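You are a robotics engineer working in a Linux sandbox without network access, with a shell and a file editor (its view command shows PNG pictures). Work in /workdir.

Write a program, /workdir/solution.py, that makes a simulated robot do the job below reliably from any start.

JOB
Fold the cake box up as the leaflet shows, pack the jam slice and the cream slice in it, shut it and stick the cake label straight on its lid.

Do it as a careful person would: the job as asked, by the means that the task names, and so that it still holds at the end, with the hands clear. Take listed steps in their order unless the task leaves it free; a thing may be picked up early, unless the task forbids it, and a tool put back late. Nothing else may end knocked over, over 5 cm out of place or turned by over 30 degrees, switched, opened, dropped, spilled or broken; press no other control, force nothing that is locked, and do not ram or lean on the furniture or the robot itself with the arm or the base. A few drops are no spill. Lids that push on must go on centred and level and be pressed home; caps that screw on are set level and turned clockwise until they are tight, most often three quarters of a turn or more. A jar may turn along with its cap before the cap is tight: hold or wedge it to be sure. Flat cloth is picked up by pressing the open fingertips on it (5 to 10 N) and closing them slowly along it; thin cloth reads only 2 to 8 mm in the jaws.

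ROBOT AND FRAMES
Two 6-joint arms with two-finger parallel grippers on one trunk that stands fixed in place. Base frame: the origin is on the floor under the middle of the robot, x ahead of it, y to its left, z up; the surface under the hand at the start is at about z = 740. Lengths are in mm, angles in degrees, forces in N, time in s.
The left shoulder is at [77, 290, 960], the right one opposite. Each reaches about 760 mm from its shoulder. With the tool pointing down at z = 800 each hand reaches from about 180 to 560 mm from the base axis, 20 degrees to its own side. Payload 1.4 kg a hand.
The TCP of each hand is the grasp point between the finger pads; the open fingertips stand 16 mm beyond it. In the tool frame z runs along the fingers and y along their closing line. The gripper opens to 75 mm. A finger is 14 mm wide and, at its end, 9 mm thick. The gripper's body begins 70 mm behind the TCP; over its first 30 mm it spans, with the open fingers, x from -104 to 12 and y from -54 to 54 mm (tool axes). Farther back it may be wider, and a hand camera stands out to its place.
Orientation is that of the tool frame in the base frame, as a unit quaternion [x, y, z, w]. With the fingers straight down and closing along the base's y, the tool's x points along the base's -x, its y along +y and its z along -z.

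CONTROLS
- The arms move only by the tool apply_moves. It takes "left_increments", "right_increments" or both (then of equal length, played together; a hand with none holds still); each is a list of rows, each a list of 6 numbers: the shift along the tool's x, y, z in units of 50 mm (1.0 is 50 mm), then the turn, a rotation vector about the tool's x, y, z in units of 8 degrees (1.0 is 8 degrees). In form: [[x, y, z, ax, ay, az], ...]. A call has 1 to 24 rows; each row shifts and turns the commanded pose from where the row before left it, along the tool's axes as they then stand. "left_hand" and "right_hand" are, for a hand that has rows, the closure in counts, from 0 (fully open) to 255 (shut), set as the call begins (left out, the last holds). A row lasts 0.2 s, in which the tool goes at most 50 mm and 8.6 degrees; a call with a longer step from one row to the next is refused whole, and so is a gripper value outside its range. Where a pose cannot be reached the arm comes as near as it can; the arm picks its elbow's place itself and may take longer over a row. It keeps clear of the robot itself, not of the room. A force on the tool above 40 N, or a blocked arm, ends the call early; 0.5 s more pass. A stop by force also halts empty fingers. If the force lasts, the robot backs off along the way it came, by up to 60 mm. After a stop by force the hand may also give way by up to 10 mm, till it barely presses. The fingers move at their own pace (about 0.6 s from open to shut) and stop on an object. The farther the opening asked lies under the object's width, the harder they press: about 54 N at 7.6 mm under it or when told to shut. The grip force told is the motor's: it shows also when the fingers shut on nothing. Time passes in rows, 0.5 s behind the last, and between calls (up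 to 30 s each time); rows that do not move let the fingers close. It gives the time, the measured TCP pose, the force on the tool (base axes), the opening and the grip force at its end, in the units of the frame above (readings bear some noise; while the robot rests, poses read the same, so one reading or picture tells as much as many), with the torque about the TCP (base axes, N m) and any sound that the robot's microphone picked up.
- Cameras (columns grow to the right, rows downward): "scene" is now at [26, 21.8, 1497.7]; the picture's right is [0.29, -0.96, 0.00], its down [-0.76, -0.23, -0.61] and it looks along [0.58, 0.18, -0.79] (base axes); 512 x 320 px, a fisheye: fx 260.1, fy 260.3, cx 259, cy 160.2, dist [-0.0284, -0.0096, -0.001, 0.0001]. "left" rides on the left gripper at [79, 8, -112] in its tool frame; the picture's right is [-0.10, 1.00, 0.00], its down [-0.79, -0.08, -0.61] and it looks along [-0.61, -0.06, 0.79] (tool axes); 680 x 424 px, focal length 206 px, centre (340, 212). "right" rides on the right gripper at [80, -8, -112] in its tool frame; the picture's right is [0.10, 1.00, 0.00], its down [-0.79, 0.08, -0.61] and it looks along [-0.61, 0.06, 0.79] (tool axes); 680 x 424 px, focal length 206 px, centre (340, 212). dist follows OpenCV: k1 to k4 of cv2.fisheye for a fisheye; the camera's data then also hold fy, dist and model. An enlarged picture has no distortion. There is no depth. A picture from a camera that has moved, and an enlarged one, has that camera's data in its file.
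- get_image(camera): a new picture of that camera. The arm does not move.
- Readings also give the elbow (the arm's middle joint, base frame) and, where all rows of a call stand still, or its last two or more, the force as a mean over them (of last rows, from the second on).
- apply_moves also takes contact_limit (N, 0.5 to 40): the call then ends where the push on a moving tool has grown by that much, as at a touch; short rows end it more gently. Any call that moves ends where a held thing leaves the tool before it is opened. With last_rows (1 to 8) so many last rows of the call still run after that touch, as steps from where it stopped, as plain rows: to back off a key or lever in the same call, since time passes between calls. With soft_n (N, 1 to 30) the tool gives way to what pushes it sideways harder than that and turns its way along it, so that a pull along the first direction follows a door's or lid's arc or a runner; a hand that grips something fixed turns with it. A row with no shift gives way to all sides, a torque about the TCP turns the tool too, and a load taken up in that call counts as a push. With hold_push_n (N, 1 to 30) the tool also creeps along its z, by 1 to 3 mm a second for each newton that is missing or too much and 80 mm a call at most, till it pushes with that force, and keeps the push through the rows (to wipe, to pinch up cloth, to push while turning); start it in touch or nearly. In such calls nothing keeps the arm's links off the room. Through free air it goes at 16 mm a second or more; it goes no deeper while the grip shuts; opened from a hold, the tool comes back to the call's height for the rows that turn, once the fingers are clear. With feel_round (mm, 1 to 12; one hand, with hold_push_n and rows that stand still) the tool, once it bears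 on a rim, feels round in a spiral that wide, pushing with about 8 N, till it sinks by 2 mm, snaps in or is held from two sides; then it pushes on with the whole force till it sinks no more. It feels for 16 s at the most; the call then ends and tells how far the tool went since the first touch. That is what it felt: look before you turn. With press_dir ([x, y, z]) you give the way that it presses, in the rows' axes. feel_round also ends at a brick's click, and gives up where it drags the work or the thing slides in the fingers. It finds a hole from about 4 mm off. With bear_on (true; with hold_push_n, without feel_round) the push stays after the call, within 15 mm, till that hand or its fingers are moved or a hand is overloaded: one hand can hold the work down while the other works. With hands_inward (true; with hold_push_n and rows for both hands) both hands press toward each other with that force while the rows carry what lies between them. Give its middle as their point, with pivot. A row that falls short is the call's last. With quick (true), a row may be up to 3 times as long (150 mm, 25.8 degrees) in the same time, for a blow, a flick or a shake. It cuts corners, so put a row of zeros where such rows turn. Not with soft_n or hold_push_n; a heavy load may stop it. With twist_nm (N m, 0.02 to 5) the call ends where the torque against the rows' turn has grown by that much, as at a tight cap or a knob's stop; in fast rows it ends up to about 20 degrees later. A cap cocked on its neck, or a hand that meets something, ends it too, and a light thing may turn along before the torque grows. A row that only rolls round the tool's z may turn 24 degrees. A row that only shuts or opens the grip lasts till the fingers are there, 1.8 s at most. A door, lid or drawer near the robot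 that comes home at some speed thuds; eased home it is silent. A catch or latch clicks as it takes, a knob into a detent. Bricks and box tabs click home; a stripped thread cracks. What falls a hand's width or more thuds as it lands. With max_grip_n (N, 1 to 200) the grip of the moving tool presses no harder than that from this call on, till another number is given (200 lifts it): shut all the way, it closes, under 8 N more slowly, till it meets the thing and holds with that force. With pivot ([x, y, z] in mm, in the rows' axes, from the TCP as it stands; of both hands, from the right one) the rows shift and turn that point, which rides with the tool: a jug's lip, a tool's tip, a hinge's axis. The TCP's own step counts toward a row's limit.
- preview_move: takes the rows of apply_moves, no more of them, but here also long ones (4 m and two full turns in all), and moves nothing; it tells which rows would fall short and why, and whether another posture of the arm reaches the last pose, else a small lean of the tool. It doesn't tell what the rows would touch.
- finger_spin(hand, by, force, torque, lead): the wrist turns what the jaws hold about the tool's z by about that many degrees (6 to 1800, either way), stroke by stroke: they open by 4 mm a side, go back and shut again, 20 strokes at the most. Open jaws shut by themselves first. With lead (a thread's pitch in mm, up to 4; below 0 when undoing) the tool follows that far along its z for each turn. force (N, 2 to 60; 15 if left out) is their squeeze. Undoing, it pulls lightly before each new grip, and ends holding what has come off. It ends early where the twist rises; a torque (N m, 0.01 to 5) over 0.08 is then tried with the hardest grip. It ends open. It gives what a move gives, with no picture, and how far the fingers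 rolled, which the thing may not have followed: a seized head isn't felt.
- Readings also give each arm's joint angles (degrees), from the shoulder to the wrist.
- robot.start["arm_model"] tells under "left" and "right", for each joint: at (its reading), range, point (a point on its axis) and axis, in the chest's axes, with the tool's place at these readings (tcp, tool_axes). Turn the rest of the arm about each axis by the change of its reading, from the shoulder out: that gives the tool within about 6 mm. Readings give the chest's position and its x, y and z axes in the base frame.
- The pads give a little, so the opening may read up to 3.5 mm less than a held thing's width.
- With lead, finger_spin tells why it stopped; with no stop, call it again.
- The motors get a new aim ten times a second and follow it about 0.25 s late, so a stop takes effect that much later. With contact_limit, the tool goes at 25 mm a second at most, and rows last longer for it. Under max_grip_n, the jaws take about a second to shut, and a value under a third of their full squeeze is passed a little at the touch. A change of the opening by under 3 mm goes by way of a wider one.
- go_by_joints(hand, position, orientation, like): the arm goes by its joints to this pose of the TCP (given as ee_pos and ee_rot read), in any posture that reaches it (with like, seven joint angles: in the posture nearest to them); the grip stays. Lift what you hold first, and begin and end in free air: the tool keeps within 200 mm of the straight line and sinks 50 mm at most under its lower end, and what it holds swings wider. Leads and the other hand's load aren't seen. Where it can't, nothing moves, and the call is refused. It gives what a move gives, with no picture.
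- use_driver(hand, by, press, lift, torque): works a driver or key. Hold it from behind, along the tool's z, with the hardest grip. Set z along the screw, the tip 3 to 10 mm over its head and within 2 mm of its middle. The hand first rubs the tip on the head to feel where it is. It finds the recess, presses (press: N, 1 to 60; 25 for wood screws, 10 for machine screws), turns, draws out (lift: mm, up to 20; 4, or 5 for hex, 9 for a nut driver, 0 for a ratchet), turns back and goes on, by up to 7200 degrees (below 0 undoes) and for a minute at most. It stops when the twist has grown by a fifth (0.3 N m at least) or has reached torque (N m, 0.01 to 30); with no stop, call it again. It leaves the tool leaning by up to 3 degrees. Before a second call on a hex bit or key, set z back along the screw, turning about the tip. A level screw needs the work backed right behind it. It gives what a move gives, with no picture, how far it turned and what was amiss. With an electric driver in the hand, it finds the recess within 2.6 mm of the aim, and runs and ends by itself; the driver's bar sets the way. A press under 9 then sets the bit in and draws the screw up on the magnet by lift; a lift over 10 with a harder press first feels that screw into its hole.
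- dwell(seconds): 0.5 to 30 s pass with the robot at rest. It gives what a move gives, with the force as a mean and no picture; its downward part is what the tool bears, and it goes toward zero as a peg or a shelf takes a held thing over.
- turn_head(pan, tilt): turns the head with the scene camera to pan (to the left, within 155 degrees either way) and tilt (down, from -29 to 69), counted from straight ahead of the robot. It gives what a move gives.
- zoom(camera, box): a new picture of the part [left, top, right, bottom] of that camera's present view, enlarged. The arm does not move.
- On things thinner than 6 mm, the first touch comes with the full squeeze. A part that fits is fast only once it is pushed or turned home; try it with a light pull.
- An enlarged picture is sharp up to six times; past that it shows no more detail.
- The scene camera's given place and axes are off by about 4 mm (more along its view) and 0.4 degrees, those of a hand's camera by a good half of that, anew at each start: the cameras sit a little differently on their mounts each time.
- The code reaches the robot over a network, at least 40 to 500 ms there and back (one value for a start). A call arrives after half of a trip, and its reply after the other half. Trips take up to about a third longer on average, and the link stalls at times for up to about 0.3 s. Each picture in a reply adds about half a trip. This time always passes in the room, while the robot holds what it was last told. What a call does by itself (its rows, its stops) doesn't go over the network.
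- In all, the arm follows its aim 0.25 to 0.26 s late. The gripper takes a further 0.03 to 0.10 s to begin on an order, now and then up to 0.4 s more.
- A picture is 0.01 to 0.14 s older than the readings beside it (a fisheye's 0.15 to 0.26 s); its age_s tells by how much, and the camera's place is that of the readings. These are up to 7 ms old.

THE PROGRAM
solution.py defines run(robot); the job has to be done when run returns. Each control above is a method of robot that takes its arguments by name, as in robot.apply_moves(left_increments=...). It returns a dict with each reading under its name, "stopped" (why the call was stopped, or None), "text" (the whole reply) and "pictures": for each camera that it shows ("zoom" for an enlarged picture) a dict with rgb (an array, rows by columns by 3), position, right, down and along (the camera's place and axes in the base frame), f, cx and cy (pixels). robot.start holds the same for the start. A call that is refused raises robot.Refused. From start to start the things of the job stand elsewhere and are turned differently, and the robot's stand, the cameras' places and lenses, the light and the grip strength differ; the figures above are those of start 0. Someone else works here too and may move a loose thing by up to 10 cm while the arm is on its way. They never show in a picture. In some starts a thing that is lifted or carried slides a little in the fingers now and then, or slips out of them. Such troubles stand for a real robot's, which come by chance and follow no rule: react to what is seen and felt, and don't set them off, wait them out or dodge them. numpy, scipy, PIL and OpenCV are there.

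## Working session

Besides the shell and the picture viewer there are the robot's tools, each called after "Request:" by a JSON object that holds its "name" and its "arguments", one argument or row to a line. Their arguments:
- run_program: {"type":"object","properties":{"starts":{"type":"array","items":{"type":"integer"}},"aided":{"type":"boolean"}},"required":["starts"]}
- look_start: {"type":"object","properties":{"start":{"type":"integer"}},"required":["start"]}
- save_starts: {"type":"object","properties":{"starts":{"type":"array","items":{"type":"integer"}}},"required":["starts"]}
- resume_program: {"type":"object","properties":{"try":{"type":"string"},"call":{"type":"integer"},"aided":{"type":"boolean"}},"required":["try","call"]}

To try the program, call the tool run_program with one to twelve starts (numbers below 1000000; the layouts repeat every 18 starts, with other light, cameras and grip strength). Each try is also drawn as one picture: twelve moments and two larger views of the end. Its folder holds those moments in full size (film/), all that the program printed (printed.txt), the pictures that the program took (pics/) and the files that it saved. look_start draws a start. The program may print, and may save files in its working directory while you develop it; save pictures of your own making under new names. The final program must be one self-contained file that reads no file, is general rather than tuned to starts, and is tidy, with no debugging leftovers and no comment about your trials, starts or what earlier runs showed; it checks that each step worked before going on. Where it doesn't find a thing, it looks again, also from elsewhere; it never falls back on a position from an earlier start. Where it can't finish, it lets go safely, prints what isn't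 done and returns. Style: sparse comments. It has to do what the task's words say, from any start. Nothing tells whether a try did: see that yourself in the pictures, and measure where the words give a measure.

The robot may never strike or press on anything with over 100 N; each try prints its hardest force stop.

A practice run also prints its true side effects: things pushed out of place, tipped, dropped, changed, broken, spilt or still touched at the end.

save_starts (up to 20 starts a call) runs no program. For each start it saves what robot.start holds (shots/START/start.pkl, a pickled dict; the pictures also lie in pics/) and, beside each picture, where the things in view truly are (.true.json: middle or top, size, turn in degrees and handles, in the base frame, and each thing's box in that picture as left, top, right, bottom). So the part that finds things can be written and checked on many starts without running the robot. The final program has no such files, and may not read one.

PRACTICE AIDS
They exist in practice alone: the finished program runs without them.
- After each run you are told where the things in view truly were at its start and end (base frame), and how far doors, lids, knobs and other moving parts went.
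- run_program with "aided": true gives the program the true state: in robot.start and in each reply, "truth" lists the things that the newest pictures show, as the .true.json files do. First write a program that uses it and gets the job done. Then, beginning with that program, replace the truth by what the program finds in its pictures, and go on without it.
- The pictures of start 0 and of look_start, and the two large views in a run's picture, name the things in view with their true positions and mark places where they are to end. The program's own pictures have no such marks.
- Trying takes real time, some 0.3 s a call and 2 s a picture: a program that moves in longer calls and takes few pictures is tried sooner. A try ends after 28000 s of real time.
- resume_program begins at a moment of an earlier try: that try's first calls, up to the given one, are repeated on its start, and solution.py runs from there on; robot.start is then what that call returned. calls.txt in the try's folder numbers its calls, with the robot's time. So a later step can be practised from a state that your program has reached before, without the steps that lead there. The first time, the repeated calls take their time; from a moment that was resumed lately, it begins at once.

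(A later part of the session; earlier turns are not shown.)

```bash
cd /workdir; cp dev/final_093.py solution.py; cat dev/mk.py; cat dev/dbg.py; cat dev/f0.py
```

```text
"""python3 dev/mk.py [dev|peek|final]"""
import ast,sys,re,io,tokenize
mode=sys.argv[1] if sys.argv[1:] else 'dev'
src=''.join(open(f'/workdir/dev/f{i}.py').read() for i in range(4))
if mode!='final':
    open('/workdir/solution.py','w').write(src+f'PEEK={mode=="peek"}\n'+open('/workdir/dev/dbg.py').read()); compile(open('/workdir/solution.py').read(),'s','exec'); sys.exit()
DEV=re.compile(r'dev_\w+|note|st|peek|touch|tell|glance')
class Strip(ast.NodeTransformer):
    def visit_Expr(s,n):
        if isinstance(n.value,ast.Call) and isinstance(n.value.func,ast.Name) and DEV.fullmatch(n.value.func.id): return None
        return s.generic_visit(n)
    def visit_Name(s,n): n.id={'V':'vec','Vv':'V'}.get(n.id,n.id); return n
    def visit_arg(s,n): n.arg={'Vv':'V'}.get(n.arg,n.arg); return n
    def visit_FunctionDef(s,n):
        n.name={'V':'vec'}.get(n.name,n.name); return s.generic_visit(n)
tree=Strip().visit(ast.parse(src))
U=ast._Unparser
def bare_tuple(s,v):
    if isinstance(v,ast.Tuple) and len(v.elts)>1: s.items_view(s.traverse,v.elts)
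    else: s.traverse(v)
def visit_Return(s,n):
    s.fill('return')
    if n.value: s.write(' '); bare_tuple(s,n.value)
def visit_Assign(s,n):
    s.fill()
    for t in n.targets: s.set_precedence(ast._Precedence.TUPLE,t); s.traverse(t); s.write(' = ')
    if isinstance(n.targets[0],ast.Tuple) and len(ast.unparse(n.value))+len(ast.unparse(n.targets[0]))<105: bare_tuple(s,n.value)
    else: s.traverse(n.value)
def visit_Ret(s,n):
    if n.value is not None and len(ast.unparse(n.value))<100: visit_Return(s,n)
    else: old_return(s,n)
def visit_Call(s,n):
    if len(n.args)==1 and not n.keywords and isinstance(n.args[0],ast.GeneratorExp): s.set_precedence(ast._Precedence.ATOM,n.func); s.traverse(n.func); s.traverse(n.args[0])
    else: old_call(s,n)
def visit_Constant(s,n):
    if isinstance(n.value,str) and '\\' in n.value: s.write("r'"+n.value+"'")
    else: old_const(s,n)
old_return,old_call,old_const=U.visit_Return,U.visit_Call,U.visit_Constant
U.visit_Return,U.visit_Assign,U.visit_Call,U.visit_Constant=visit_Ret,visit_Assign,visit_Call,visit_Constant
for n in ast.walk(tree):
    if getattr(n,'body',None)==[]: raise SystemExit(f'empty body at {n.lineno}')
WIDTH=120
def wrap(line):
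    if len(line)<=WIDTH or line.lstrip().startswith(('"""','#')): return [line]
    indent=len(line)-len(line.lstrip()); toks=[]
    try:
        for t in tokenize.generate_tokens(io.StringIO(line.strip()+'\n').readline): toks.append(t)
    except tokenize.TokenError: pass
    depth=0; cuts=[]; fs=0; target=False
    for t in toks:
        if t.string=='in': target=False
        if target: continue
        if t.string=='for': target=True
        if t.type==tokenize.FSTRING_START: fs+=1
        if t.type==tokenize.FSTRING_END: fs-=1
        if fs: continue
        if t.string in('(','[','{'): depth+=1; cuts.append((t.end[1]+indent,depth+.8))
        elif t.string in(')',']','}'): depth-=1
        elif depth and t.string==',': cuts.append((t.end[1]+indent,depth))
        elif depth and t.string in('for','if','else','and','or'): cuts.append((t.start[1]+indent,depth-.2))
        elif depth and t.string in('+','-','|','&') and line[t.end[1]+indent]==' ': cuts.append((t.start[1]+indent,depth+.4))
    out=[]; at=0; pad=''
    while len(pad)+len(line[at:].lstrip() if at else line)>WIDTH:
        ok=[(d-2.2*(c-at)/WIDTH,c) for c,d in cuts if c>at+(12 if at else indent+8) and len(pad)+c-at<=WIDTH]
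        if not ok: print('LONG',line); break
        c=min(ok)[1]; out.append(pad+(line[at:c].strip() if at else line[:c].rstrip())); at=c; pad=' '*(indent+(8 if line.rstrip().endswith(':') else 4))
    return out+[pad+line[at:].strip() if at else line]
lines=[]
for node in tree.body:
    text=ast.unparse(ast.Module([node],[])) if node is tree.body[0] else ast.unparse(node); block=isinstance(node,(ast.FunctionDef,ast.ClassDef)); comment=text.startswith("'# ") or text.startswith('"# ')
    kind='block' if block else 'comment' if comment else 'import' if isinstance(node,(ast.Import,ast.ImportFrom)) else 'doc' if node is tree.body[0] else 'plain'
    if lines:
        if last=='comment': lines+=['']*(1 if kind=='plain' else 2)
        elif 'block' in(kind,last) or comment: lines+=['','']
        elif kind!=last or text=='import cv2': lines+=['']
    last=kind
    for l in text.split('\n'):
        m=re.fullmatch(r'''(\s*)(?:"""|'|")(# .*?)(?:"""|'|")''',l)
        if m: l=m[1]+m[2]
        if not l.strip() and lines and lines[-1].rstrip().endswith(':'): continue
        lines+=wrap(l)
ends={n.end_lineno for f in ast.walk(ast.parse('\n'.join(lines))) if isinstance(f,ast.FunctionDef) for n in ast.walk(f) if n is not f and isinstance(n,ast.FunctionDef)}
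lines=[x for i,l in enumerate(lines,1) for x in ([l,''] if i in ends and i<len(lines) and lines[i].strip() else [l])]
text='\n'.join(lines)+'\n'
def bare(t): return ast.dump(ast.parse(re.sub(r'''(?m)^\s*(?:"""|'|")?# .*\n''','',t)))
U.visit_Return,U.visit_Call,U.visit_Constant=old_return,old_call,old_const
assert bare(text)==bare(ast.unparse(tree)+'\n')
open(sys.argv[2] if sys.argv[2:] else '/workdir/solution.py','w').write(text); print(len(lines),'lines')
import sys,pickle,time,contextlib,traceback
np.set_printoptions(precision=1,suppress=True,linewidth=200)
note=print
STD=('clock','left_','right_','chest','head pan','left joints','right joints')
class D:
    n=0; hist=[]; marks=[]; ang={}; names=(); reply={}; d=None; upsets=[]; t0=time.time()
def truth(): return {t['name'].replace('cake box ',''):t for t in D.reply.get('truth',[])}
def world(P): O0,Q,Ot=D.d; return O0+Q@(V(*P)-Ot)
def dev_call(b,name,kw,r):
    D.n+=1; D.reply=r; ex=[l[:200] for l in r['text'].split('\n') if l and not l.startswith(STD+('stops so far',)) and l!='taken' and 'times; it has' not in l]
    if ex: print(f'  [{D.n}]',ex)
    D.ang.update({''.join(w[0] for w in n.split()):t['now'] for n,t in truth().items() if 'now' in t})
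    if 'cake box' in truth(): D.box=truth()['cake box']
    D.hist.append((D.n,name,kw,dict(b.cmd),{k:v for k,v in r.items() if k!='pictures'},{k:{a:x for a,x in v.items() if a!='rgb'} for k,v in r.get('pictures',{}).items()}))
def dev_lean(b,h,lean): pass
def dev_plan(b,ways,kw): pass
def touch(b,*a,**k): pass
def tell(b,*names): D.names=names
def mark(b,tag): D.marks.append((D.n,tag,dict(b.prior),b.O,b.B))
def dev_frame(b):
    t=getattr(D,'box',None)
    if t: D.d=(b.O,b.B@rot(Z,-t['yaw']),V(*t['centre'][:2],740)); print('CAL',D.n,b.O-D.d[2],round(heading(D.d[1]),2))
def dev_look(b,best):
    q,O,B,A,_=best; mark(b,sys._getframe(2).f_code.co_name); t=truth().get('cake box'); D.marks[-1]+=(q,O,B,dict(A))
    if t and D.d: Bt=D.d[1]@rot(Z,t['yaw']); print(D.n,f'LOOK q{q:.2f}',(Bt.T@(O-world((*t['centre'][:2],740))))[:2],round(logm(Bt.T@B)[2],1),f"tilt{t['tilt']}" if t.get('tilt') else '',*[f'{h}{D.ang.get(h,0):.0f}{A[h]-D.ang.get(h,0):+.0f}' for h in HINGES if abs(A[h]-D.ang.get(h,0))>3.5])
    else: print(D.n,f'LOOK q{q:.2f}',O[:2],round(heading(B),1),*[f'{h}{A[h]:.0f}' for h in HINGES if abs(A[h])>5])
def dev_stray(b,n): mark(b,'stray'); print(D.n,'STRAY',n)
def dev_found(b,name,score,P,yaw):
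    t=truth().get(name); mark(b,'found '+name)
    print(D.n,'FOUND',name,round(score,2),P,round(yaw),*(((P-world(t['centre']))[:2],round((yaw-t['yaw']-heading(D.d[1])+90)%180-90,1)) if t and D.d else()))
def dev_upset(b,step,e): D.upsets.append(f'{step.__name__}@{D.n}: {e}'); print(D.n,'UPSET',step.__name__,e)
def peek(b,h):
    if PEEK: b.call('get_image',camera=h); mark(b,'peek '+h+' '+sys._getframe(1).f_code.co_name)
def glance(b): b.scene(b.O+b.B@V(0,55,20)); mark(b,'glance')
def load(b,h):
    q=ik(h,*b.read(h))[0]; qc=ik(h,*b.cmd[h])[0]; p,R,J,_=fk(h,q); return np.linalg.solve(J.T,STIFFNESS*np.radians(qc-q)*1000)[:3]
def st(b,t,h):
    c=truth().get('cake box',{}); T={''.join(w[0] for w in n.split()) for n,x in truth().items() if 'now' in x}
    print(D.n,int(b.last['clock']),t,*[f'{n}={D.ang[n]:.0f}'+'?'*(n not in T) for n in D.names if n in D.ang],'|',*[int(x) for x in c.get('centre',())[:2]],c.get('yaw',''),c.get('tilt') or '',np.round((b.at(h)-b.O)@b.B).astype(int),np.round(b.B.T@load(b,h)).astype(int))
job=run; BOTS=[]; bot_init=Bot.__init__
def keep(s,r): bot_init(s,r); BOTS.append(s)
Bot.__init__=keep
def run(robot):
    err=''
    with open('log.txt','w',buffering=1) as f,contextlib.redirect_stdout(f):
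        try: job(robot)
        except Exception as e: err=repr(e)[:100]+' '+' '.join(f'{t.name}:{t.lineno}' for t in traceback.extract_tb(e.__traceback__)[1:7]); print(traceback.format_exc())
    b=BOTS[0]; pickle.dump(D.hist,open('hist.pkl','wb')); pickle.dump((D.marks,b.error,dict(eye=b.eye,d=D.d,pink=b.pink,mount=b.mount,table=b.table,things=b.things)),open('marks.pkl','wb'))
    print(D.n,int(b.last['clock']),err,*D.upsets,*[l for l in open('log.txt') if l.startswith('Not done')],sep='; ')
"""Folds the cake box, packs both slices, shuts the box and labels its lid.

Box frame: the origin is the middle of the base, u runs along its length, v toward the lid.
Hinges (0 is flat): fw, bw front and back wall, l lid, tf tuck flap and, after r or l for the
side, fe, be front and back ear, lw lid wing, ow, wt, iw outer wall, wall top and inner wall.
"""
import re
from contextlib import suppress
import cv2
import numpy as np
from scipy.optimize import least_squares
from scipy.spatial.transform import Rotation
HANDS=('left','right'); SIDE={'right':1,'left':-1}; OTHER={'left':'right','right':'left'}; TABLE=740.; SLICES=('jam slice','cream slice'); LABEL='cake label'
X,Y,Z=np.eye(3); DOWN=np.diag([-1.,1,-1])
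class Upset(Exception): """A step did not come off; it may be tried again."""
class Undone(Exception): """A step failed at every try."""
'# ---- geometry'
def V(*a): return np.array(a,float)
def norm(v): return float(np.sqrt(np.dot(v,v)))
def unit(v): return np.asarray(v,float)/norm(v)
def cross(a,b): return np.array([a[1]*b[2]-a[2]*b[1],a[2]*b[0]-a[0]*b[2],a[0]*b[1]-a[1]*b[0]])
def expm(w): return cv2.Rodrigues(np.radians(np.asarray(w,float)))[0]
def logm(R): return np.degrees(Rotation.from_matrix(R).as_rotvec())
def rot(axis,deg): return expm(unit(axis)*deg)
def sind(a): return np.sin(np.radians(a))
def cosd(a): return np.cos(np.radians(a))
def heading(B): return float(np.degrees(np.arctan2(B[1,0],B[0,0])))
def turned(angle): return (angle+180)%360-180
def slant(level): return lambda a:level*cosd(a)+Z*sind(a)
def frame(z,x):
    z=unit(z); x=unit(x-z*np.dot(x,z)); return np.column_stack([x,cross(z,x),z])
def tip(P,R,spot=(0,0,16),F=None):
    """A way point that puts this spot of the fingers at P and pushes there with the force F."""
    return (P-R@V(*spot),R,F,spot)
'# ---- the arms'
JOINT_AT=V([60,300,919],[80,300,960],[80,300,1224],[325,300,1284],[364.5,300,1210],[325,300,1174.7])
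JOINT_AXIS=V([0,0,-1],[0,1,0],[0,1,0],[0,1,0],[1,0,0],[0,0,1])
Q_REF=V(0,0,90,90,90,0); Q_MIN=V(-148,-88,2,-88,2,-118); Q_MAX=V(173,118,175,88,178,118); Q_MID=V(20,40,90,50,90,0); Q_HOME=V(0,45,85,50,90,0)
STIFFNESS=V(80,80,80,10,10,10); GAIN=1-V(7,0,2.5,7,3.5,0)/1000; PLAY=V(.16,0,0,.06,.04,.03)
def shoulder(h): return JOINT_AT[0]*(1,-SIDE[h],1)
def fk(h,q):
    """The tool's place and axes, the Jacobian, and the joints' places."""
    m=V(1,-SIDE[h],1); pts=np.vstack([JOINT_AT,(281,300,1043.7)])*m; axes=JOINT_AXIS*m*m[1]; R=DOWN
    for j in range(6):
        Q=expm(axes[j]*(q[j]-Q_REF[j])); o=pts[j].copy()
        pts[j:]=(pts[j:]-o)@Q.T+o; axes[j:]=axes[j:]@Q.T; R=Q@R
    return pts[6],R,np.vstack([np.cross(axes,pts[6]-pts[:6]).T,axes.T]),pts[:6]
def ik(h,p,R):
    """Joint angles for a pose, whatever their stops, and by how far the arm is too short."""
    s=-SIDE[h]; upper,fore=264,252.24; w=p+R@V(-44,0,-166.3)-(60,s*300,960); swing=np.degrees(np.arctan2(-s*w[1],w[0])); M=expm(Z*s*swing)@R@DOWN
    pitch=np.arctan2(M[0,2],M[2,2]); x=np.hypot(w[0],w[1])-20+74*np.sin(pitch); z=w[2]+74*np.cos(pitch)
    bend=np.arccos(np.clip((x*x+z*z-upper**2-fore**2)/(2*upper*fore),-1,1)); rise=np.degrees(np.arctan2(x,z)-np.arctan2(fore*np.sin(bend),upper+fore*np.cos(bend))); elbow=np.degrees(bend)+13.761
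    wrist=(np.degrees(pitch)-rise-elbow+180,90-s*np.degrees(np.arcsin(np.clip(M[1,2],-1,1))),s*np.degrees(np.arctan2(M[1,0],M[1,1])))
    return V(swing,rise,elbow,*wrist),max(np.hypot(x,z)-upper-fore,0)
def slack(h,p,R):
    q,short=ik(h,p,R)
    return min((q-Q_MIN).min(),(Q_MAX-q).min(),q[2]-30)-short
def arm_shift(h,error):
    """The joints' zero errors turn the tool but hardly move it at Q_HOME; the shoulders sag a little."""
    Q=expm((-.41*SIDE[h],-.22,0)); o=shoulder(h)
    return o-Q@o+error[6:]+fk(h,Q_HOME)[0]-fk(h,Q_HOME+error[:6])[0],Q
def true_pose(h,q,error):
    t,Q=arm_shift(h,error); p,R=fk(h,Q_MID+(q-Q_MID)*GAIN+error[:6])[:2]
    return t+Q@p,Q@R
def on_deck(p,R):
    """Whether the hand's camera would meet the robot's body."""
    camera=p+R@V(79,0,-112)
    return camera[0]<194 and camera[2]<894
def closure(gap): return int(round(np.clip(255*(1-gap/75),0,255)))
def rows_of(poses): return [[*map(float,R0.T@(p-p0)/50),*map(float,logm(R0.T@R)/8)] for (p0,R0),(p,R) in zip(poses,poses[1:])]
class Bot:
    """The robot, moved in true poses, and what is known of the things before it."""
    def __init__(self,robot):
        self.robot=robot; self.last=robot.start; self.clicks=0; self.cmd={h:self.read(h) for h in HANDS}; self.aim=dict(self.cmd)
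        self.error={h:np.zeros(9) for h in HANDS}; self.mount={h:np.zeros(6) for h in HANDS}; self.eye=(np.zeros(3),np.eye(3))
        self.prior={n:(0,1.5) for n in HINGES}; self.A=dict.fromkeys(HINGES,0); self.things={}; self.exits={}; self.seen=False; self.adrift=set()
        self.O=self.B=self.table=self.pink=self.head=self.sight=None
    def call(self,name,**kw):
        reply=getattr(self.robot,name)(**kw); text=reply['text']; self.clicks+='click' in text
        if 'left_ee_pos' in reply: self.last=reply
        if 'commanded pose is now the measured' in text: self.cmd={h:self.read(h) for h in HANDS}
        elif 'out of reach' in text: self.cmd.update({h:self.read(h) for h in HANDS if h+'_increments' in kw})
        if reply['stopped']: self.adrift=set(HANDS)
        dev_call(self,name,kw,reply)
        return reply
    def read(self,h): return V(*self.last[h+'_ee_pos']),Rotation.from_quat(self.last[h+'_ee_rot']).as_matrix()
    def gap(self,h): return self.last[h+'_finger_gap']
    def joints(self,h):
        q=ik(h,*self.read(h))[0]
        return q-PLAY*np.tanh((ik(h,*self.cmd[h])[0]-q)/.3)
    def pose(self,h): return true_pose(h,self.joints(h),self.error[h])
    def at(self,h):
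        p,R=self.pose(h); return p+R@V(*self.aim[h][3])
    def command(self,h,p,R,F,spot):
        """What to ask for so that the tool truly gets to p, R and pushes there with the force F."""
        t,Q=arm_shift(h,self.error[h]); q=ik(h,Q.T@(p-t),Q.T@R)[0]; q=Q_MID+(q-self.error[h][:6]-Q_MID)/GAIN
        if F is not None: q=q+np.degrees(fk(h,q)[2].T@np.r_[F,cross(R@V(*spot),F)]/1000/STIFFNESS)
        return fk(h,q)[:2]
    def within_reach(self,h,p,R,F=None,spot=(0,0,16)):
        """Leans the tool toward the shoulder where the wrist would meet its stop."""
        point=p+R@V(*spot); axis=cross((point-shoulder(h))*(1,1,0),Z)
        for lean in range(0,26,2):
            w=tip(point,rot(axis,lean)@R,spot,F); q=ik(h,*w[:2])[0]
            if q[3]-self.error[h][3]<83 and q[2]>28: break
        else: return p,R,F,spot
        for _ in range(6):
            if on_deck(*w[:2]): w=tip(point,rot(Y,2)@w[1],spot,F)
        dev_lean(self,h,lean)
        return w
    def path(self,left=(),right=(),turn=8.5,hold=0,raw=False,tries=2,**kw):
        """Way points for each hand; a bare number among them sets the length of the rows from there on."""
        ways={}; pace={}; step=48; self.seen=False
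        for h,way in zip(HANDS,(left,right)):
            for w in way:
                if np.isscalar(w): pace[len(ways.get(h,()))]=w
                else: ways.setdefault(h,[]).append(w if raw else self.within_reach(h,*w))
        if not raw:
            dev_plan(self,ways,kw)
            self.aim.update({h:way[-1] for h,way in ways.items()}); ways={h:[self.command(h,*w) for w in way] for h,way in ways.items()}
        poses={h:[self.cmd[h]] for h in ways}
        for k in range(max(map(len,ways.values()))):
            step=pace.get(k,step); legs={h:(*poses[h][-1],*way[min(k,len(way)-1)]) for h,way in ways.items()}
            n=int(max(max(norm(p-p0)/step,norm(logm(R0.T@R))/turn) for p0,R0,p,R in legs.values()))+1
            for h,(p0,R0,p,R) in legs.items(): poses[h]+=[(p0+(p-p0)*i/n,R0@expm(logm(R0.T@R)*i/n)) for i in range(1,n+1)]
        poses={h:t+t[-1:]*hold for h,t in poses.items()}; count=max(map(len,poses.values()))-1
        for i in range(0,count,24):
            part={h:t[i:i+25] for h,t in poses.items()}; self.cmd.update({h:t[-1] for h,t in part.items()}); before=dict(self.cmd)
            reply=self.call('apply_moves',**{h+'_increments':rows_of(t) for h,t in part.items()},**kw)
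            if reply['stopped'] and tries>0:
                '# a stop resets the commands of both hands'
                row=re.search(r'row (\d+)',reply['text']); done=min(i+(int(row[1]) if row else 0),count)
                rest={h:[12,*poses[h][done:]] if h in poses else [before[h]] for h in HANDS}
                return self.path(**rest,raw=True,tries=tries-(.25 if 'left the tool' in reply['text'] else 1),**kw)
            if reply['stopped'] or 'out of reach' in reply['text']: raise Upset('a move was cut short')
    def go(self,h,*way,gap=None,**kw):
        if gap is not None: kw[h+'_hand']=closure(gap)
        self.path(**{h:way},**kw)
    def move(self,hold=0,raw=False,**points): self.path(**{h:[w] for h,w in points.items()},hold=hold,raw=raw)
    def nudge(self,h,shift,step,**kw): self.go(h,step,(self.cmd[h][0]+shift,self.cmd[h][1]),raw=True,**kw)
    def grip(self,h,gap,force=200,rows=1):
        before=dict(self.cmd); kw={h+'_hand':closure(gap),'max_grip_n':force}
        if self.call('apply_moves',**{h+'_increments':[[0.]*6]*rows},**kw)['stopped']: self.path(**{g:[before[g]] for g in HANDS},raw=True,hold=2,**kw)
    def settle(self,h,n=1):
        """Makes up for what friction and weight leave between the tool and its aim."""
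        for _ in range(n):
            p,R=self.pose(h); shift=self.aim[h][0]-p; turn=logm(self.aim[h][1]@R.T)
            if max(norm(shift),norm(turn))>.7: self.move(**{h:(self.cmd[h][0]+shift,expm(turn)@self.cmd[h][1])},raw=True)
    def rest(self,R,**places):
        away={h:(p,R) for h,p in places.items() if norm(self.aim[h][0]-p)>40}
        if away: self.move(**away,hold=1)
        '# after a stop only a move to a named pose makes sure what the arm has been told'
        for h in sorted(self.adrift&set(places)):
            p,R=self.cmd[h]; self.adrift.remove(h)
            with suppress(self.robot.Refused): self.call('go_by_joints',hand=h,position=p.tolist(),orientation=Rotation.from_matrix(R).as_quat().tolist(),like=list(self.last[h+'_joint angles']))
    def aside(self,*hands): self.rest(DOWN,**{h:V(300,-SIDE[h]*285,925) for h in hands})
    def stow(self,*hands): self.rest(rot(Y,-12)@DOWN,**{h:V(270,320,1020) if h=='left' else V(230,-420,1020) for h in hands})
    def expect(self,**hinges):
        """Each hinge's likely angle, and how far it may be off."""
        self.prior.update(hinges); self.seen=False
    def scene(self,P=None,half=66):
        """The head camera's picture, enlarged round the point P if one is given."""
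        if P is None: c=self.head=self.call('get_image',camera='scene')['pictures']['scene']
        else:
            u,v=np.clip(project(self.head,P),half,V(*self.head['rgb'].shape[1::-1])-half).astype(int).tolist()
            c=self.call('zoom',camera='scene',box=[u-half,v-half,u+half,v+half])['pictures']['zoom']
        p,R=camera_pose(c)
        return with_pose(c,p+self.eye[0],self.eye[1]@R)
    def hand_view(self,h):
        """A hand camera's picture, and that camera's place and axes on the tool."""
        c=self.call('get_image',camera=h)['pictures'][h]; tp,tR=self.read(h); a,A=self.pose(h); p,R=camera_pose(c); at,axes=tR.T@(p-tp),tR.T@R; m=self.mount[h]
        return with_pose(c,a+A@(at+axes@m[:3]),A@axes@expm(m[3:])),at,axes
```

```bash
cd /workdir; cat dev/f2.py | head -200
```

```text
'# ---- creasing the blank'
def release(b,h):
    """Lets go of what the hand holds or pins down, by the way noted for it."""
    before,gap,after=b.exits.pop(h)
    if before: b.go(h,*before); b.grip(h,gap)
    b.go(h,25,*after)
def pin(b,h,P,R,N,side,up=80):
    """Holds the card down at P with the force N."""
    spot=(0,8*side,16); b.go(h,tip(P+Z*70,R,spot),35,tip(P+Z*6,R,spot),gap=0); b.settle(h); unmoved(b); peek(b,h)
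    b.exits[h]=((),0,[tip(P,R,spot,-Z*3),tip(P+Z*8,R,spot),45,tip(P+Z*up,R,spot)]); b.go(h,15,tip(P,R,spot,-Z*4),tip(P,R,spot,-Z*N))
def against(b,h,*way,share=.6,turn=8.5):
    """One hand works while the other, which pins the card, pushes back."""
    p,R,F,spot=b.aim[OTHER[h]]
    b.path(**{h:way,OTHER[h]:[(p,R,Z*F[2]-w[2]*(share,share,0),spot) for w in way if not np.isscalar(w)]},turn=turn)
def arc(hinge,out,camera,spot=-8):
    """Way points round a hinge: angle, radius, height, the tool's lean, and forces inward, down and onward."""
    R=frame(-Z,camera); spot=(0,spot*np.sign(R[:,1]@out),16)
    def point(a,r,up=0,lean=-3,inward=0,down=0,onward=0):
        d=out*cosd(a)+Z*sind(a)
        return tip(hinge+d*r+Z*up,rot(cross(Z,out),lean)@R,spot,-d*inward-Z*down+(Z*cosd(a)-out*sind(a))*onward)
    return point
def lift(b,h,f,L,*then,push=7):
    """Raises a flat panel of length L by pushing on its edge."""
    b.go(h,f(0,L+8,65),35,f(0,L+8,5),gap=0); b.settle(h,2); peek(b,h); edge=f(0,L,0,-3,push+1,4)
    against(b,h,8,f(0,L+8,0,-3,0,5),f(0,L,0,-3,3,5),edge,edge,5,f(6,L,0,-3,push),f(12,L,0,-1,push),8,f(20,L,0,7,push),f(30,L,0,18,push),*[f(*p) for p in then],turn=6)
def side_flap(b,h,v):
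    """Creases the inner wall on this hand's side; it then stands upright and serves as a handle."""
    W,U,Vv=look(b,*HANDS); k=np.sign(Vv[0]); U,Vv=U*k,Vv*k; s=SIDE[h]; g=OTHER[h]; end='r' if s*k>0 else 'l'; R=frame(-Z,-Vv); L=55.3
    touch(b,end+'ow',end+'wt',end+'iw'); tell(b,end+'ow',end+'wt',end+'iw')
    b.move(**{h:tip(W(k*s*215,k*v,110),R),g:tip(W(k*s*20,k*v,110),rot(Vv,-s*30)@R)})
    pin(b,g,W(k*s*98,k*v,1.5),rot(Vv,-s*48)@R,11,s); b.expect(**{end+'wt':(70,30),end+'iw':(4,8)})
    shut_jaws,wide,half=(arc(W(k*s*138,k*v,0),s*U,-Vv,spot) for spot in(-8,29,24)); a=41; lift(b,h,shut_jaws,L,(a,L,0,30,4.5))
    for _ in range(3):
        short=TABLE+34-b.at(h)[2]
        if short<1.2: break
        a+=1.6*short; against(b,h,8,shut_jaws(a,L,0,34,4))
    st(b,'lift',h); against(b,h,15,shut_jaws(27,L+13,0,18))
    '# the inner finger keeps the outer wall down, so that the right crease takes the bend'
    b.go(h,25,wide(0,L+10,22,6),wide(0,L+10,5,2.5),gap=58); b.settle(h); st(b,'rest',h)
    meet=((0,L+8,0,2.2,0,4),(0,L,0,2.2,2,4),(0,L,0,2.2,6,3),(0,L,0,2.2,6,3)); rise=((18,L,0,20,4.5),(24,54,0,32,3.5),(30,52,0,44,2.5),(37,46,0,53,1.5))
    against(b,h,8,*[wide(*p) for p in meet],5,wide(6,L,0,4,6),wide(12,L,0,11,5),8,*[wide(*p) for p in rise],turn=6)
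    b.go(h,8,half(42,32,0,55,1.5,0,1),half(44,18,0,55,2,0,2),gap=48); st(b,44,h)
    over=((62,19,0,55,-1,0,2.5),(85,22,0,55,-1.5,0,2.5),(104,25,0,55,-1.5,0,3),(120,26,0,55,-1.5,0,3),(129,26,0,57,-1,0,3)); b.go(h,8,*[half(*p) for p in over])
    b.go(h,15,shut_jaws(132,36,0,56,0,0,3),gap=0); b.go(h,8,shut_jaws(144,31,0,48,0,0,4),shut_jaws(155,26,0,42,0,0,6)); st(b,155,h)
    b.go(h,15,*[shut_jaws(*p) for p in((140,28,0,42),(110,32,0,38),(70,45,0,30))],30,shut_jaws(65,90,0,20)); touch(b,**{end+'wt':78,end+'iw':4}); release(b,g); st(b,'flap',h)
    confirm(b,*HANDS,**{end+'wt':48})
def lid_wing(b,h):
    W,U,Vv=look(b,*HANDS); s=SIDE[h]; g=OTHER[h]; hinge=h[0]+'lw'; R=rot(Vv,-s*35)@rot(U,12)@frame(-Z,-Vv); f=arc(W(s*77.3,148,0),s*U,-Vv); r=34
    touch(b,hinge); tell(b,hinge,'l')
    b.move(**{h:f(0,52,70),g:tip(W(-s*5,123,80),R)}); pin(b,g,W(s*4,123,1.5),R,12,s); b.expect(**{hinge:(90,35)})
    rise=((45,44,0,26,5,0,.5),(58,44,0,35,4,0,1),(70,42,0,35,3,0,1.5),(85,38,0,35,2,0,2),(100,r,0,33,1,0,2)); lift(b,h,f,44.1,*rise,push=6); st(b,95,h)
    b.go(h,8,f(120,r,0,30,0,0,2),f(145,r,0,33,0,0,3),f(163,r,2,33,0,4)); st(b,173,h); force=4
    for _ in range(3):
        high=b.at(h)[2]-TABLE-5.6
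        if high<1: break
        force+=1.5+.3*high; b.go(h,8,f(167,r,2,33,0,force),hold=1); st(b,round(force),h)
    b.go(h,15,f(130,r,0,30),f(85,r+3,0,20),30,f(75,75,0,10)); touch(b,**{hinge:90}); release(b,g); st(b,'wing',h)
    confirm(b,*HANDS,**{hinge:74})
def start_front(b):
    """Raises the front wall a little; it is creased hard once the back wall is done."""
    W,U,Vv=look(b,*HANDS); f=arc(W(-22,-46,0),-Vv,-U); R=rot(U,-35)@frame(-Z,-U); touch(b,'fw'); tell(b,'fw','lfe','rfe')
    b.move(left=tip(W(-22,40,100),R),right=f(0,60,90)); pin(b,'left',W(-22,22,1.5),R,16,1); b.expect(fw=(40,18),lfe=(-10,10),rfe=(-10,10))
    lift(b,'right',f,52,(45,52,0,28,6,0,1),(58,52,0,40,4,0,2),(70,48,0,42,3,0,3),(78,45,0,42,1,0,4)); st(b,75,'right')
    b.go('right',15,f(50,50,0,42),f(30,64,0,35),30,f(50,100,0,10)); touch(b,fw=42); release(b,'left'); st(b,'front','right'); confirm(b,*HANDS,fw=22)
def tuck_flap(b):
    W,U,Vv=look(b,*HANDS); f=arc(W(-22,187.6,0),Vv,-U); R=frame(-Z,-U); touch(b,'tf'); tell(b,'bw','l','tf')
    b.move(left=f(0,55,65),right=tip(W(-22,-10,85),rot(U,20)@R)); pin(b,'right',W(-22,138,1.5),rot(U,35)@R,16,-1); b.expect(tf=(50,22))
    rise=((45,46,0,26,6,0,1),(58,46,0,35,4,0,2),(70,44,0,35,3,0,3),(85,40,0,35,2,0,4),(100,36,0,33,1,0,5),(112,35,0,30,0,0,6)); lift(b,'left',f,46.4,*rise); st(b,110,'left')
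    b.go('left',12,f(80,38,0,25),f(45,44,0,25),25,f(40,80,5,25)); release(b,'right'); touch(b,tf=58); confirm(b,*HANDS,tf=28)
def back_wall(b):
    """Leads the lid by its tuck flap so that the back wall creases hard and the lid stays bent back."""
    W,U,Vv=look(b,*HANDS); h='left'; R=frame(-Z,-U); start=np.cumsum([b.A[n] for n in('bw','l','tf')]); e=slant(Vv); tell(b,'fw','bw','l','tf','rbe')
    def f(wall,lid,flap,push=0,onward=0,r=22):
        P=W(-22,46,.7)+52*e(wall)+89.6*e(lid)+r*e(flap)
        return tip(P,rot(U,flap-90)@rot(Vv,-15)@R,F=-push*e(lid)+onward*e(lid+90))
    def lead(*way):
        against(b,h,18,*[f(*p) for p in way],share=.5,turn=7); touch(b,'tf','l',bw=min(way[-1][0],162),l=way[-1][1]-way[-1][0],tf=way[-1][2]-way[-1][1]); st(b,way[-1],h)
    b.move(left=f(*start,r=85),right=tip(W(-22,-10,105),rot(U,20)@R)); pin(b,'right',W(-26,-16,1.5),rot(U,33)@R,18,-1); touch(b,'tf','l')
    b.go(h,f(*start,r=62),gap=24); b.settle(h); peek(b,h); b.go(h,15,f(*start)); b.grip(h,0,35); st(b,'grip',h)
    b.expect(bw=(72,20),l=(-58,15),tf=(46,8),lbe=(-22,12),rbe=(-22,12))
    if start[0]<30:
        lead((15,22,60,-2,1),(35,47,72,-2,1),(58,70,88,-2,1),(78,88,96,-1,1)); lead((65,65,82,-1,0),(45,35,55,0,-1),(35,12,36,2,-1)); lead((48,2,36,5))
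    lead((65,0,45,6),(90,8,55,7,-1),(112,22,66,8,-1)); lead((135,40,74,9,-1),(155,50,78,11,-1)); lead(*[(165,56,76,14,0)]*3)
    lead((155,50,80,7),(135,40,84,4),(112,22,92,2),(95,0,100,2)); lead((92,20,100),(90,45,100,0,1))
    b.grip(h,30); b.go(h,f(90,40,95,r=65)); touch(b,bw=76,l=-58,tf=50,lbe=-22,rbe=-22); release(b,'right'); st(b,'back',h); confirm(b,*HANDS,bw=60)
def front_wall(b):
    W,U,Vv=look(b,*HANDS); a=max(b.A['fw'],25); h='right'; f=arc(W(-32,-46,0),-Vv,-U); R=rot(U,-9)@frame(-Z,-U); touch(b,'fw'); tell(b,'fw','lfe','rfe','bw','l')
    over=[tip(W(-62,v,z),rot(Vv,-12)@R) for v,z in((120,170),(40,165))]; b.path(left=[*over,tip(W(-32,14,105),R)],right=[f(a-12,75,10,48)])
    pin(b,'left',W(-32,24,1.5),R,16,1,105); b.exits['left'][2].extend(over[::-1]); b.expect(fw=(85,15),lfe=(-32,8),rfe=(-32,8))
    b.go(h,15,f(a-12,52,0,48),8,f(a,44,0,48,0,0,1),f(max(a,65),41,0,48,0,0,3),f(95,40,0,48,0,0,5),f(120,40,0,48,0,0,6)); st(b,120,h)
    b.go(h,8,f(145,40,0,46,0,0,7),f(170,40,6,44,0,8),f(170,40,6,44,0,14),hold=2); st(b,168,h)
    b.go(h,15,f(160,40,6,44,0,5),f(130,40,0,46),f(85,42,0,46),30,f(75,80,0,40)); touch(b,fw=88,lfe=-36,rfe=-36); release(b,'left'); st(b,'front',h); confirm(b,*HANDS,fw=76)
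'# ---- moving the blank about'
def handle_at(b,end):
    """Where along the box open jaws come down round the upright inner wall."""
    top=b.A[end+'wt']
    return np.clip(137.9+4.7*cosd(top)+38*cosd(top+b.A[end+'iw']),130,165)
def track(b,start,goal,A):
    """Places and axes of the box on its way, kept between the robot and the leaflet."""
    P=np.vstack(corners(A)); way=[]
    for t in np.linspace(0,1,9):
        O=start[0]+(goal[0]-start[0])*t; B=rot(Z,start[1]+(goal[1]-start[1])*t); x=P@B[0]
        if 0<t<1: O[0]=max(min(O[0],b.table['foot']-x.max()),180-x.min())
        way.append((O,B))
    return way
def slide_box(b,h,s,goal):
    """Slides the box to a place and turn, by the inner wall at its right (s = 1) or left end."""
    look(b,*HANDS); way=track(b,(b.O,goal[1]+turned(heading(b.B)-goal[1])),goal,b.A); u=handle_at(b,'r' if s>0 else 'l'); touch(b,'riw','liw'); tell(b)
    def f(O,B,up=0,u=141):
        toward=np.sign((shoulder(h)-O-B[:,0]*s*141)@B[:,0])
        for lean in range(0,22,3):
            Q=B@rot(Y,toward*lean)@rot(X,18*(b.A['bw']>30)); w=tip(O+B@V(s*u,0,2)+Q@Z*(26+up),Q@frame(-Z,-s*SIDE[h]*Y))
            if slack(h,*w[:2])>8: break
        return w
    b.go(h,f(*way[0],50,u),f(*way[0],32,u),gap=45); b.settle(h); unmoved(b); peek(b,h); b.go(h,15,f(*way[0],0,u)); b.grip(h,0,20); b.O,b.B=way[-1]; touch(b,*PANELS)
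    b.go(h,35,*[f(*w) for w in way[1:]],turn=7,hold=1); b.grip(h,45); touch(b); b.go(h,f(*way[-1],55)); st(b,'carried',h); look(b,*HANDS)
    if norm(b.O-goal[0])>28 or abs(turned(heading(b.B)-goal[1]))>12: raise Upset('the box did not follow the hand')
def feeder_points(b):
    P,yaw=b.things[LABEL]
    return P+V(*[(u,v,0) for u in np.linspace(-60,60,5) for v in np.linspace(-35,108,5)])@rot(Z,yaw).T
def first_hand(b):
    """The hand with more room at its side flap."""
    O,B=b.O,b.B; feeder=(feeder_points(b)-O)@B
    if B[0,1]<0 or((feeder[:,0]<335)&(abs(feeder[:,1]-15)<130)).any(): return 'left'
    room={h:slack(h,*tip(O+B@V(s*175,-18,30),B@rot(Y,s*52)@frame(-Z,-Y))[:2]) for h,s in SIDE.items()}
    return 'right' if room['left']<min(3,room['right']) else 'left'
def stages(b):
    """Where the blank lies for the flaps, for the walls and for the rest."""
    feeder=feeder_points(b); edge=b.table['edge']
    def place(x,y,yaw,near,far,right,depth):
        x=min(x,b.table['foot']-depth); close=feeder[(feeder[:,0]>x-near)&(feeder[:,0]<x+far),1]
        return V(x,max([y,*close+right]),TABLE),yaw
    return [place(max(315,edge+14),-10,-90,110,140,325,238),place(max(355,edge+70),-70,0,130,90,260,160),place(max(360,edge+70),-10,-90,130,240,280,180)]
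def free_room(b,stops,hands):
    """The table's points in steps of 5 mm, and how far each is from where the blank and the left hand will be."""
    def block(u0,u1,v0,v1): return V((u0,v0,0),(u1,v0,0),(u1,v1,0),(u0,v1,0))
    k=np.sign(b.B[0,1]); flaps=((b.O,b.B*(k,k,1)),(stops[-3][0],rot(Z,-90))); taken=[stops[-2][0]+block(-60,60,187,285)]
    taken+=[O+block(-290,0,-50,100)@B.T for h,(O,B) in zip(hands,flaps) if h=='left']
    for start,goal in zip([(b.O,heading(b.B))]+stops,stops): taken+=[O+P@B.T for O,B in track(b,start,goal,{}) for P in corners({})]
    free=np.ones((200,200),np.uint8)
    for P in taken: cv2.fillConvexPoly(free,np.round((P[:,:2]+(0,300))/5).astype(np.int32),0)
    return *np.meshgrid(np.arange(0,1000.,5),np.arange(-300,700.,5)),cv2.distanceTransform(free,cv2.DIST_L2,5)*5
'# ---- the slices'
def slice_grip(turn,lean): return rot(Z,turn)@rot(Y,-lean)@DOWN
def in_reach(P,R):
    P=V(*P[:2],TABLE+7)
    return all(slack('left',*tip(P+Z*z,R)[:2])>6 for z in(0,55)) and not on_deck(*tip(P,R)[:2])
def grasps(P,yaw,leans,skews=(0,)):
    """The turns and leans with which the left hand can take a slice, the best first."""
    turns=[t for skew in skews for t in sorted(turned(yaw+skew+k) for k in(0,180)) if abs(t+25)<120]
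    return [(turn,lean) for lean in leans for turn in turns if in_reach(P,slice_grip(turn,lean))]
def check_grip(b,name):
    if not 32<b.gap('left')<50: del b.exits['left']; raise Upset(f'the {name} is not in the fingers')
def take_slice(b,name,choices):
    if not choices: raise Upset(f'the {name} is out of reach')
    h='left'; R=slice_grip(*choices[0]); P=V(*b.things[name][0][:2],TABLE+7); touch(b,'base','low','lwt','liw'); note('  take',name,P,choices[0])
    b.go(h,tip(P+Z*90,R),tip(P+Z*45,R),gap=68); b.settle(h); P=close_look(b,h,name)-Z*20; b.go(h,15,tip(P,R)); b.grip(h,0,8)
    b.exits[h]=((25,tip(P+Z*90,R),tip(P+Z*8,R),tip(P,R)),68,[tip(P+Z*90,R)]); b.go(h,35,tip(P+Z*55,R)); note('  gap',b.gap(h)); check_grip(b,name)
    return choices[0]
def make_room(b,name,x,y,room,least=55):
    """Sets the slice down elsewhere if it is in the blank's way, or lies badly for packing."""
    P,yaw=locate(b,name); other=b.things[SLICES[name==SLICES[0]]][0]
    if room.flat[np.hypot(x-P[0],y-P[1]).argmin()]>least and grasps(P,yaw,(20,)): return
    barred=(x<max(b.table['edge']+55,310))|(x>540)|(y<100)|(y>min(b.table['wall']-100,470))|(np.hypot(x-other[0],y-other[1])<105)
    k=(np.minimum(room,75)-.05*np.hypot(x-400,y-330)-1e3*barred).argmax(); Q=V(x.flat[k],y.flat[k],TABLE+7)
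    turn,lean=take_slice(b,name,grasps(P,yaw,(0,15,25,35,45))+grasps(P,yaw,(15,25,35,45),(15,-15,30,-30,40,-40)))
    turn=max((0,-25,25,-50,-75,-100),key=lambda t:in_reach(Q,slice_grip(t,lean))); R=slice_grip(turn,lean); note('  to',Q,turn,'room',room.flat[k])
    b.go('left',35,tip(Q+Z*55,R)); check_grip(b,name); b.exits['left']=((35,tip(Q+Z*8,R),tip(Q,R),tip(Q,R)),68,[48,tip(Q+Z*90,R)]); release(b,'left'); b.things[name]=(Q+Z*20,turn)
    if norm((locate(b,name)[0]-Q)[:2])>35: raise Upset(f'the {name} is not where it was put')
def bring_over(b,h,way):
    """Carries what the hand holds over the box; again if the box is moved meanwhile."""
    start=b.aim[h]
    for _ in range(3):
        W=look(b)[0]; b.go(h,35,*way(W))
        if not moved(b): return W
        b.go(h,35,*way(W)[::-1],start)
    raise Upset('the box does not stay in place')
def in_box(b,name):
    at=(locate(b,name)[0]-b.O)@b.B; note('  in box',at)
    return abs(at[0])<68 and abs(at[1])<28
def pack(b,name,u):
    h='left'; b.stow(h); look(b,'right')
    if in_box(b,name): return
    lean=take_slice(b,name,grasps(*b.things[name],(20,28,12),(0,10,-10,25,-25)))[1]; touch(b); p,R=b.aim[h][:2]; b.go(h,35,(p+Z*30,R))
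    def way(W): return [tip(W(*P),slice_grip(heading(b.B)+90,lean)) for P in((-190,-8,95),(u,2,88),(u,2,66))]
    Q=bring_over(b,h,way)(u,2,8.5); R=slice_grip(heading(b.B)+90,lean); check_grip(b,name); b.settle(h,2); peek(b,h)
    b.go(h,15,tip(Q+Z*6,R)); b.settle(h); b.exits[h]=((8,tip(Q,R),tip(Q,R)),50,[tip(Q+Z*90,R)]); note('  down',b.gap(h)); release(b,h); peek(b,h); b.things[name]=(Q+Z*20,heading(b.B)+90)
    if not in_box(b,name): raise Upset(f'the {name} is not in the box')
'# ---- setting up the tray'
def hold_front(b,h,u,lean=39,down=9,angle=88,x=None):
    """Takes the front wall and presses the box down by it; with x, draws the box there first."""
    if h in b.exits: return
    U,Vv=look(b,*HANDS)[1:]; start=min(b.A['fw'],90); s=SIDE[h]; touch(b,'fw'); tell(b,'fw','bw')
    def f(a,back=0,down=0):
        R=rot(U,90-a)@rot(Vv,s*lean)@frame(-Z,s*U)
        return tip(b.O+b.B@V(s*u,-46-28*cosd(a),28*sind(a))-R[:,2]*back+Z*back*.3,R,F=-Z*down)
    b.go(h,f(start,65),f(start,32),gap=30); b.settle(h); unmoved(b); peek(b,h); b.go(h,15,f(start)); b.grip(h,0,30)
    if x: b.O=V(x,*b.O[1:]); start=angle; touch(b,*PANELS); b.go(h,20,f(start)); b.settle(h,2); touch(b,'fw')
    b.exits[h]=([f(87)],24,[f(86,35),f(86,70)]); b.expect(fw=(87,2.5)); b.go(h,10,f(start,0,4),f(angle,0,down),turn=4); touch(b,fw=angle-2); st(b,'held',h)
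    if x: b.O=b.O+(b.at(h)-b.O-b.B@V(s*u,-46,0))*(1,1,0)
```

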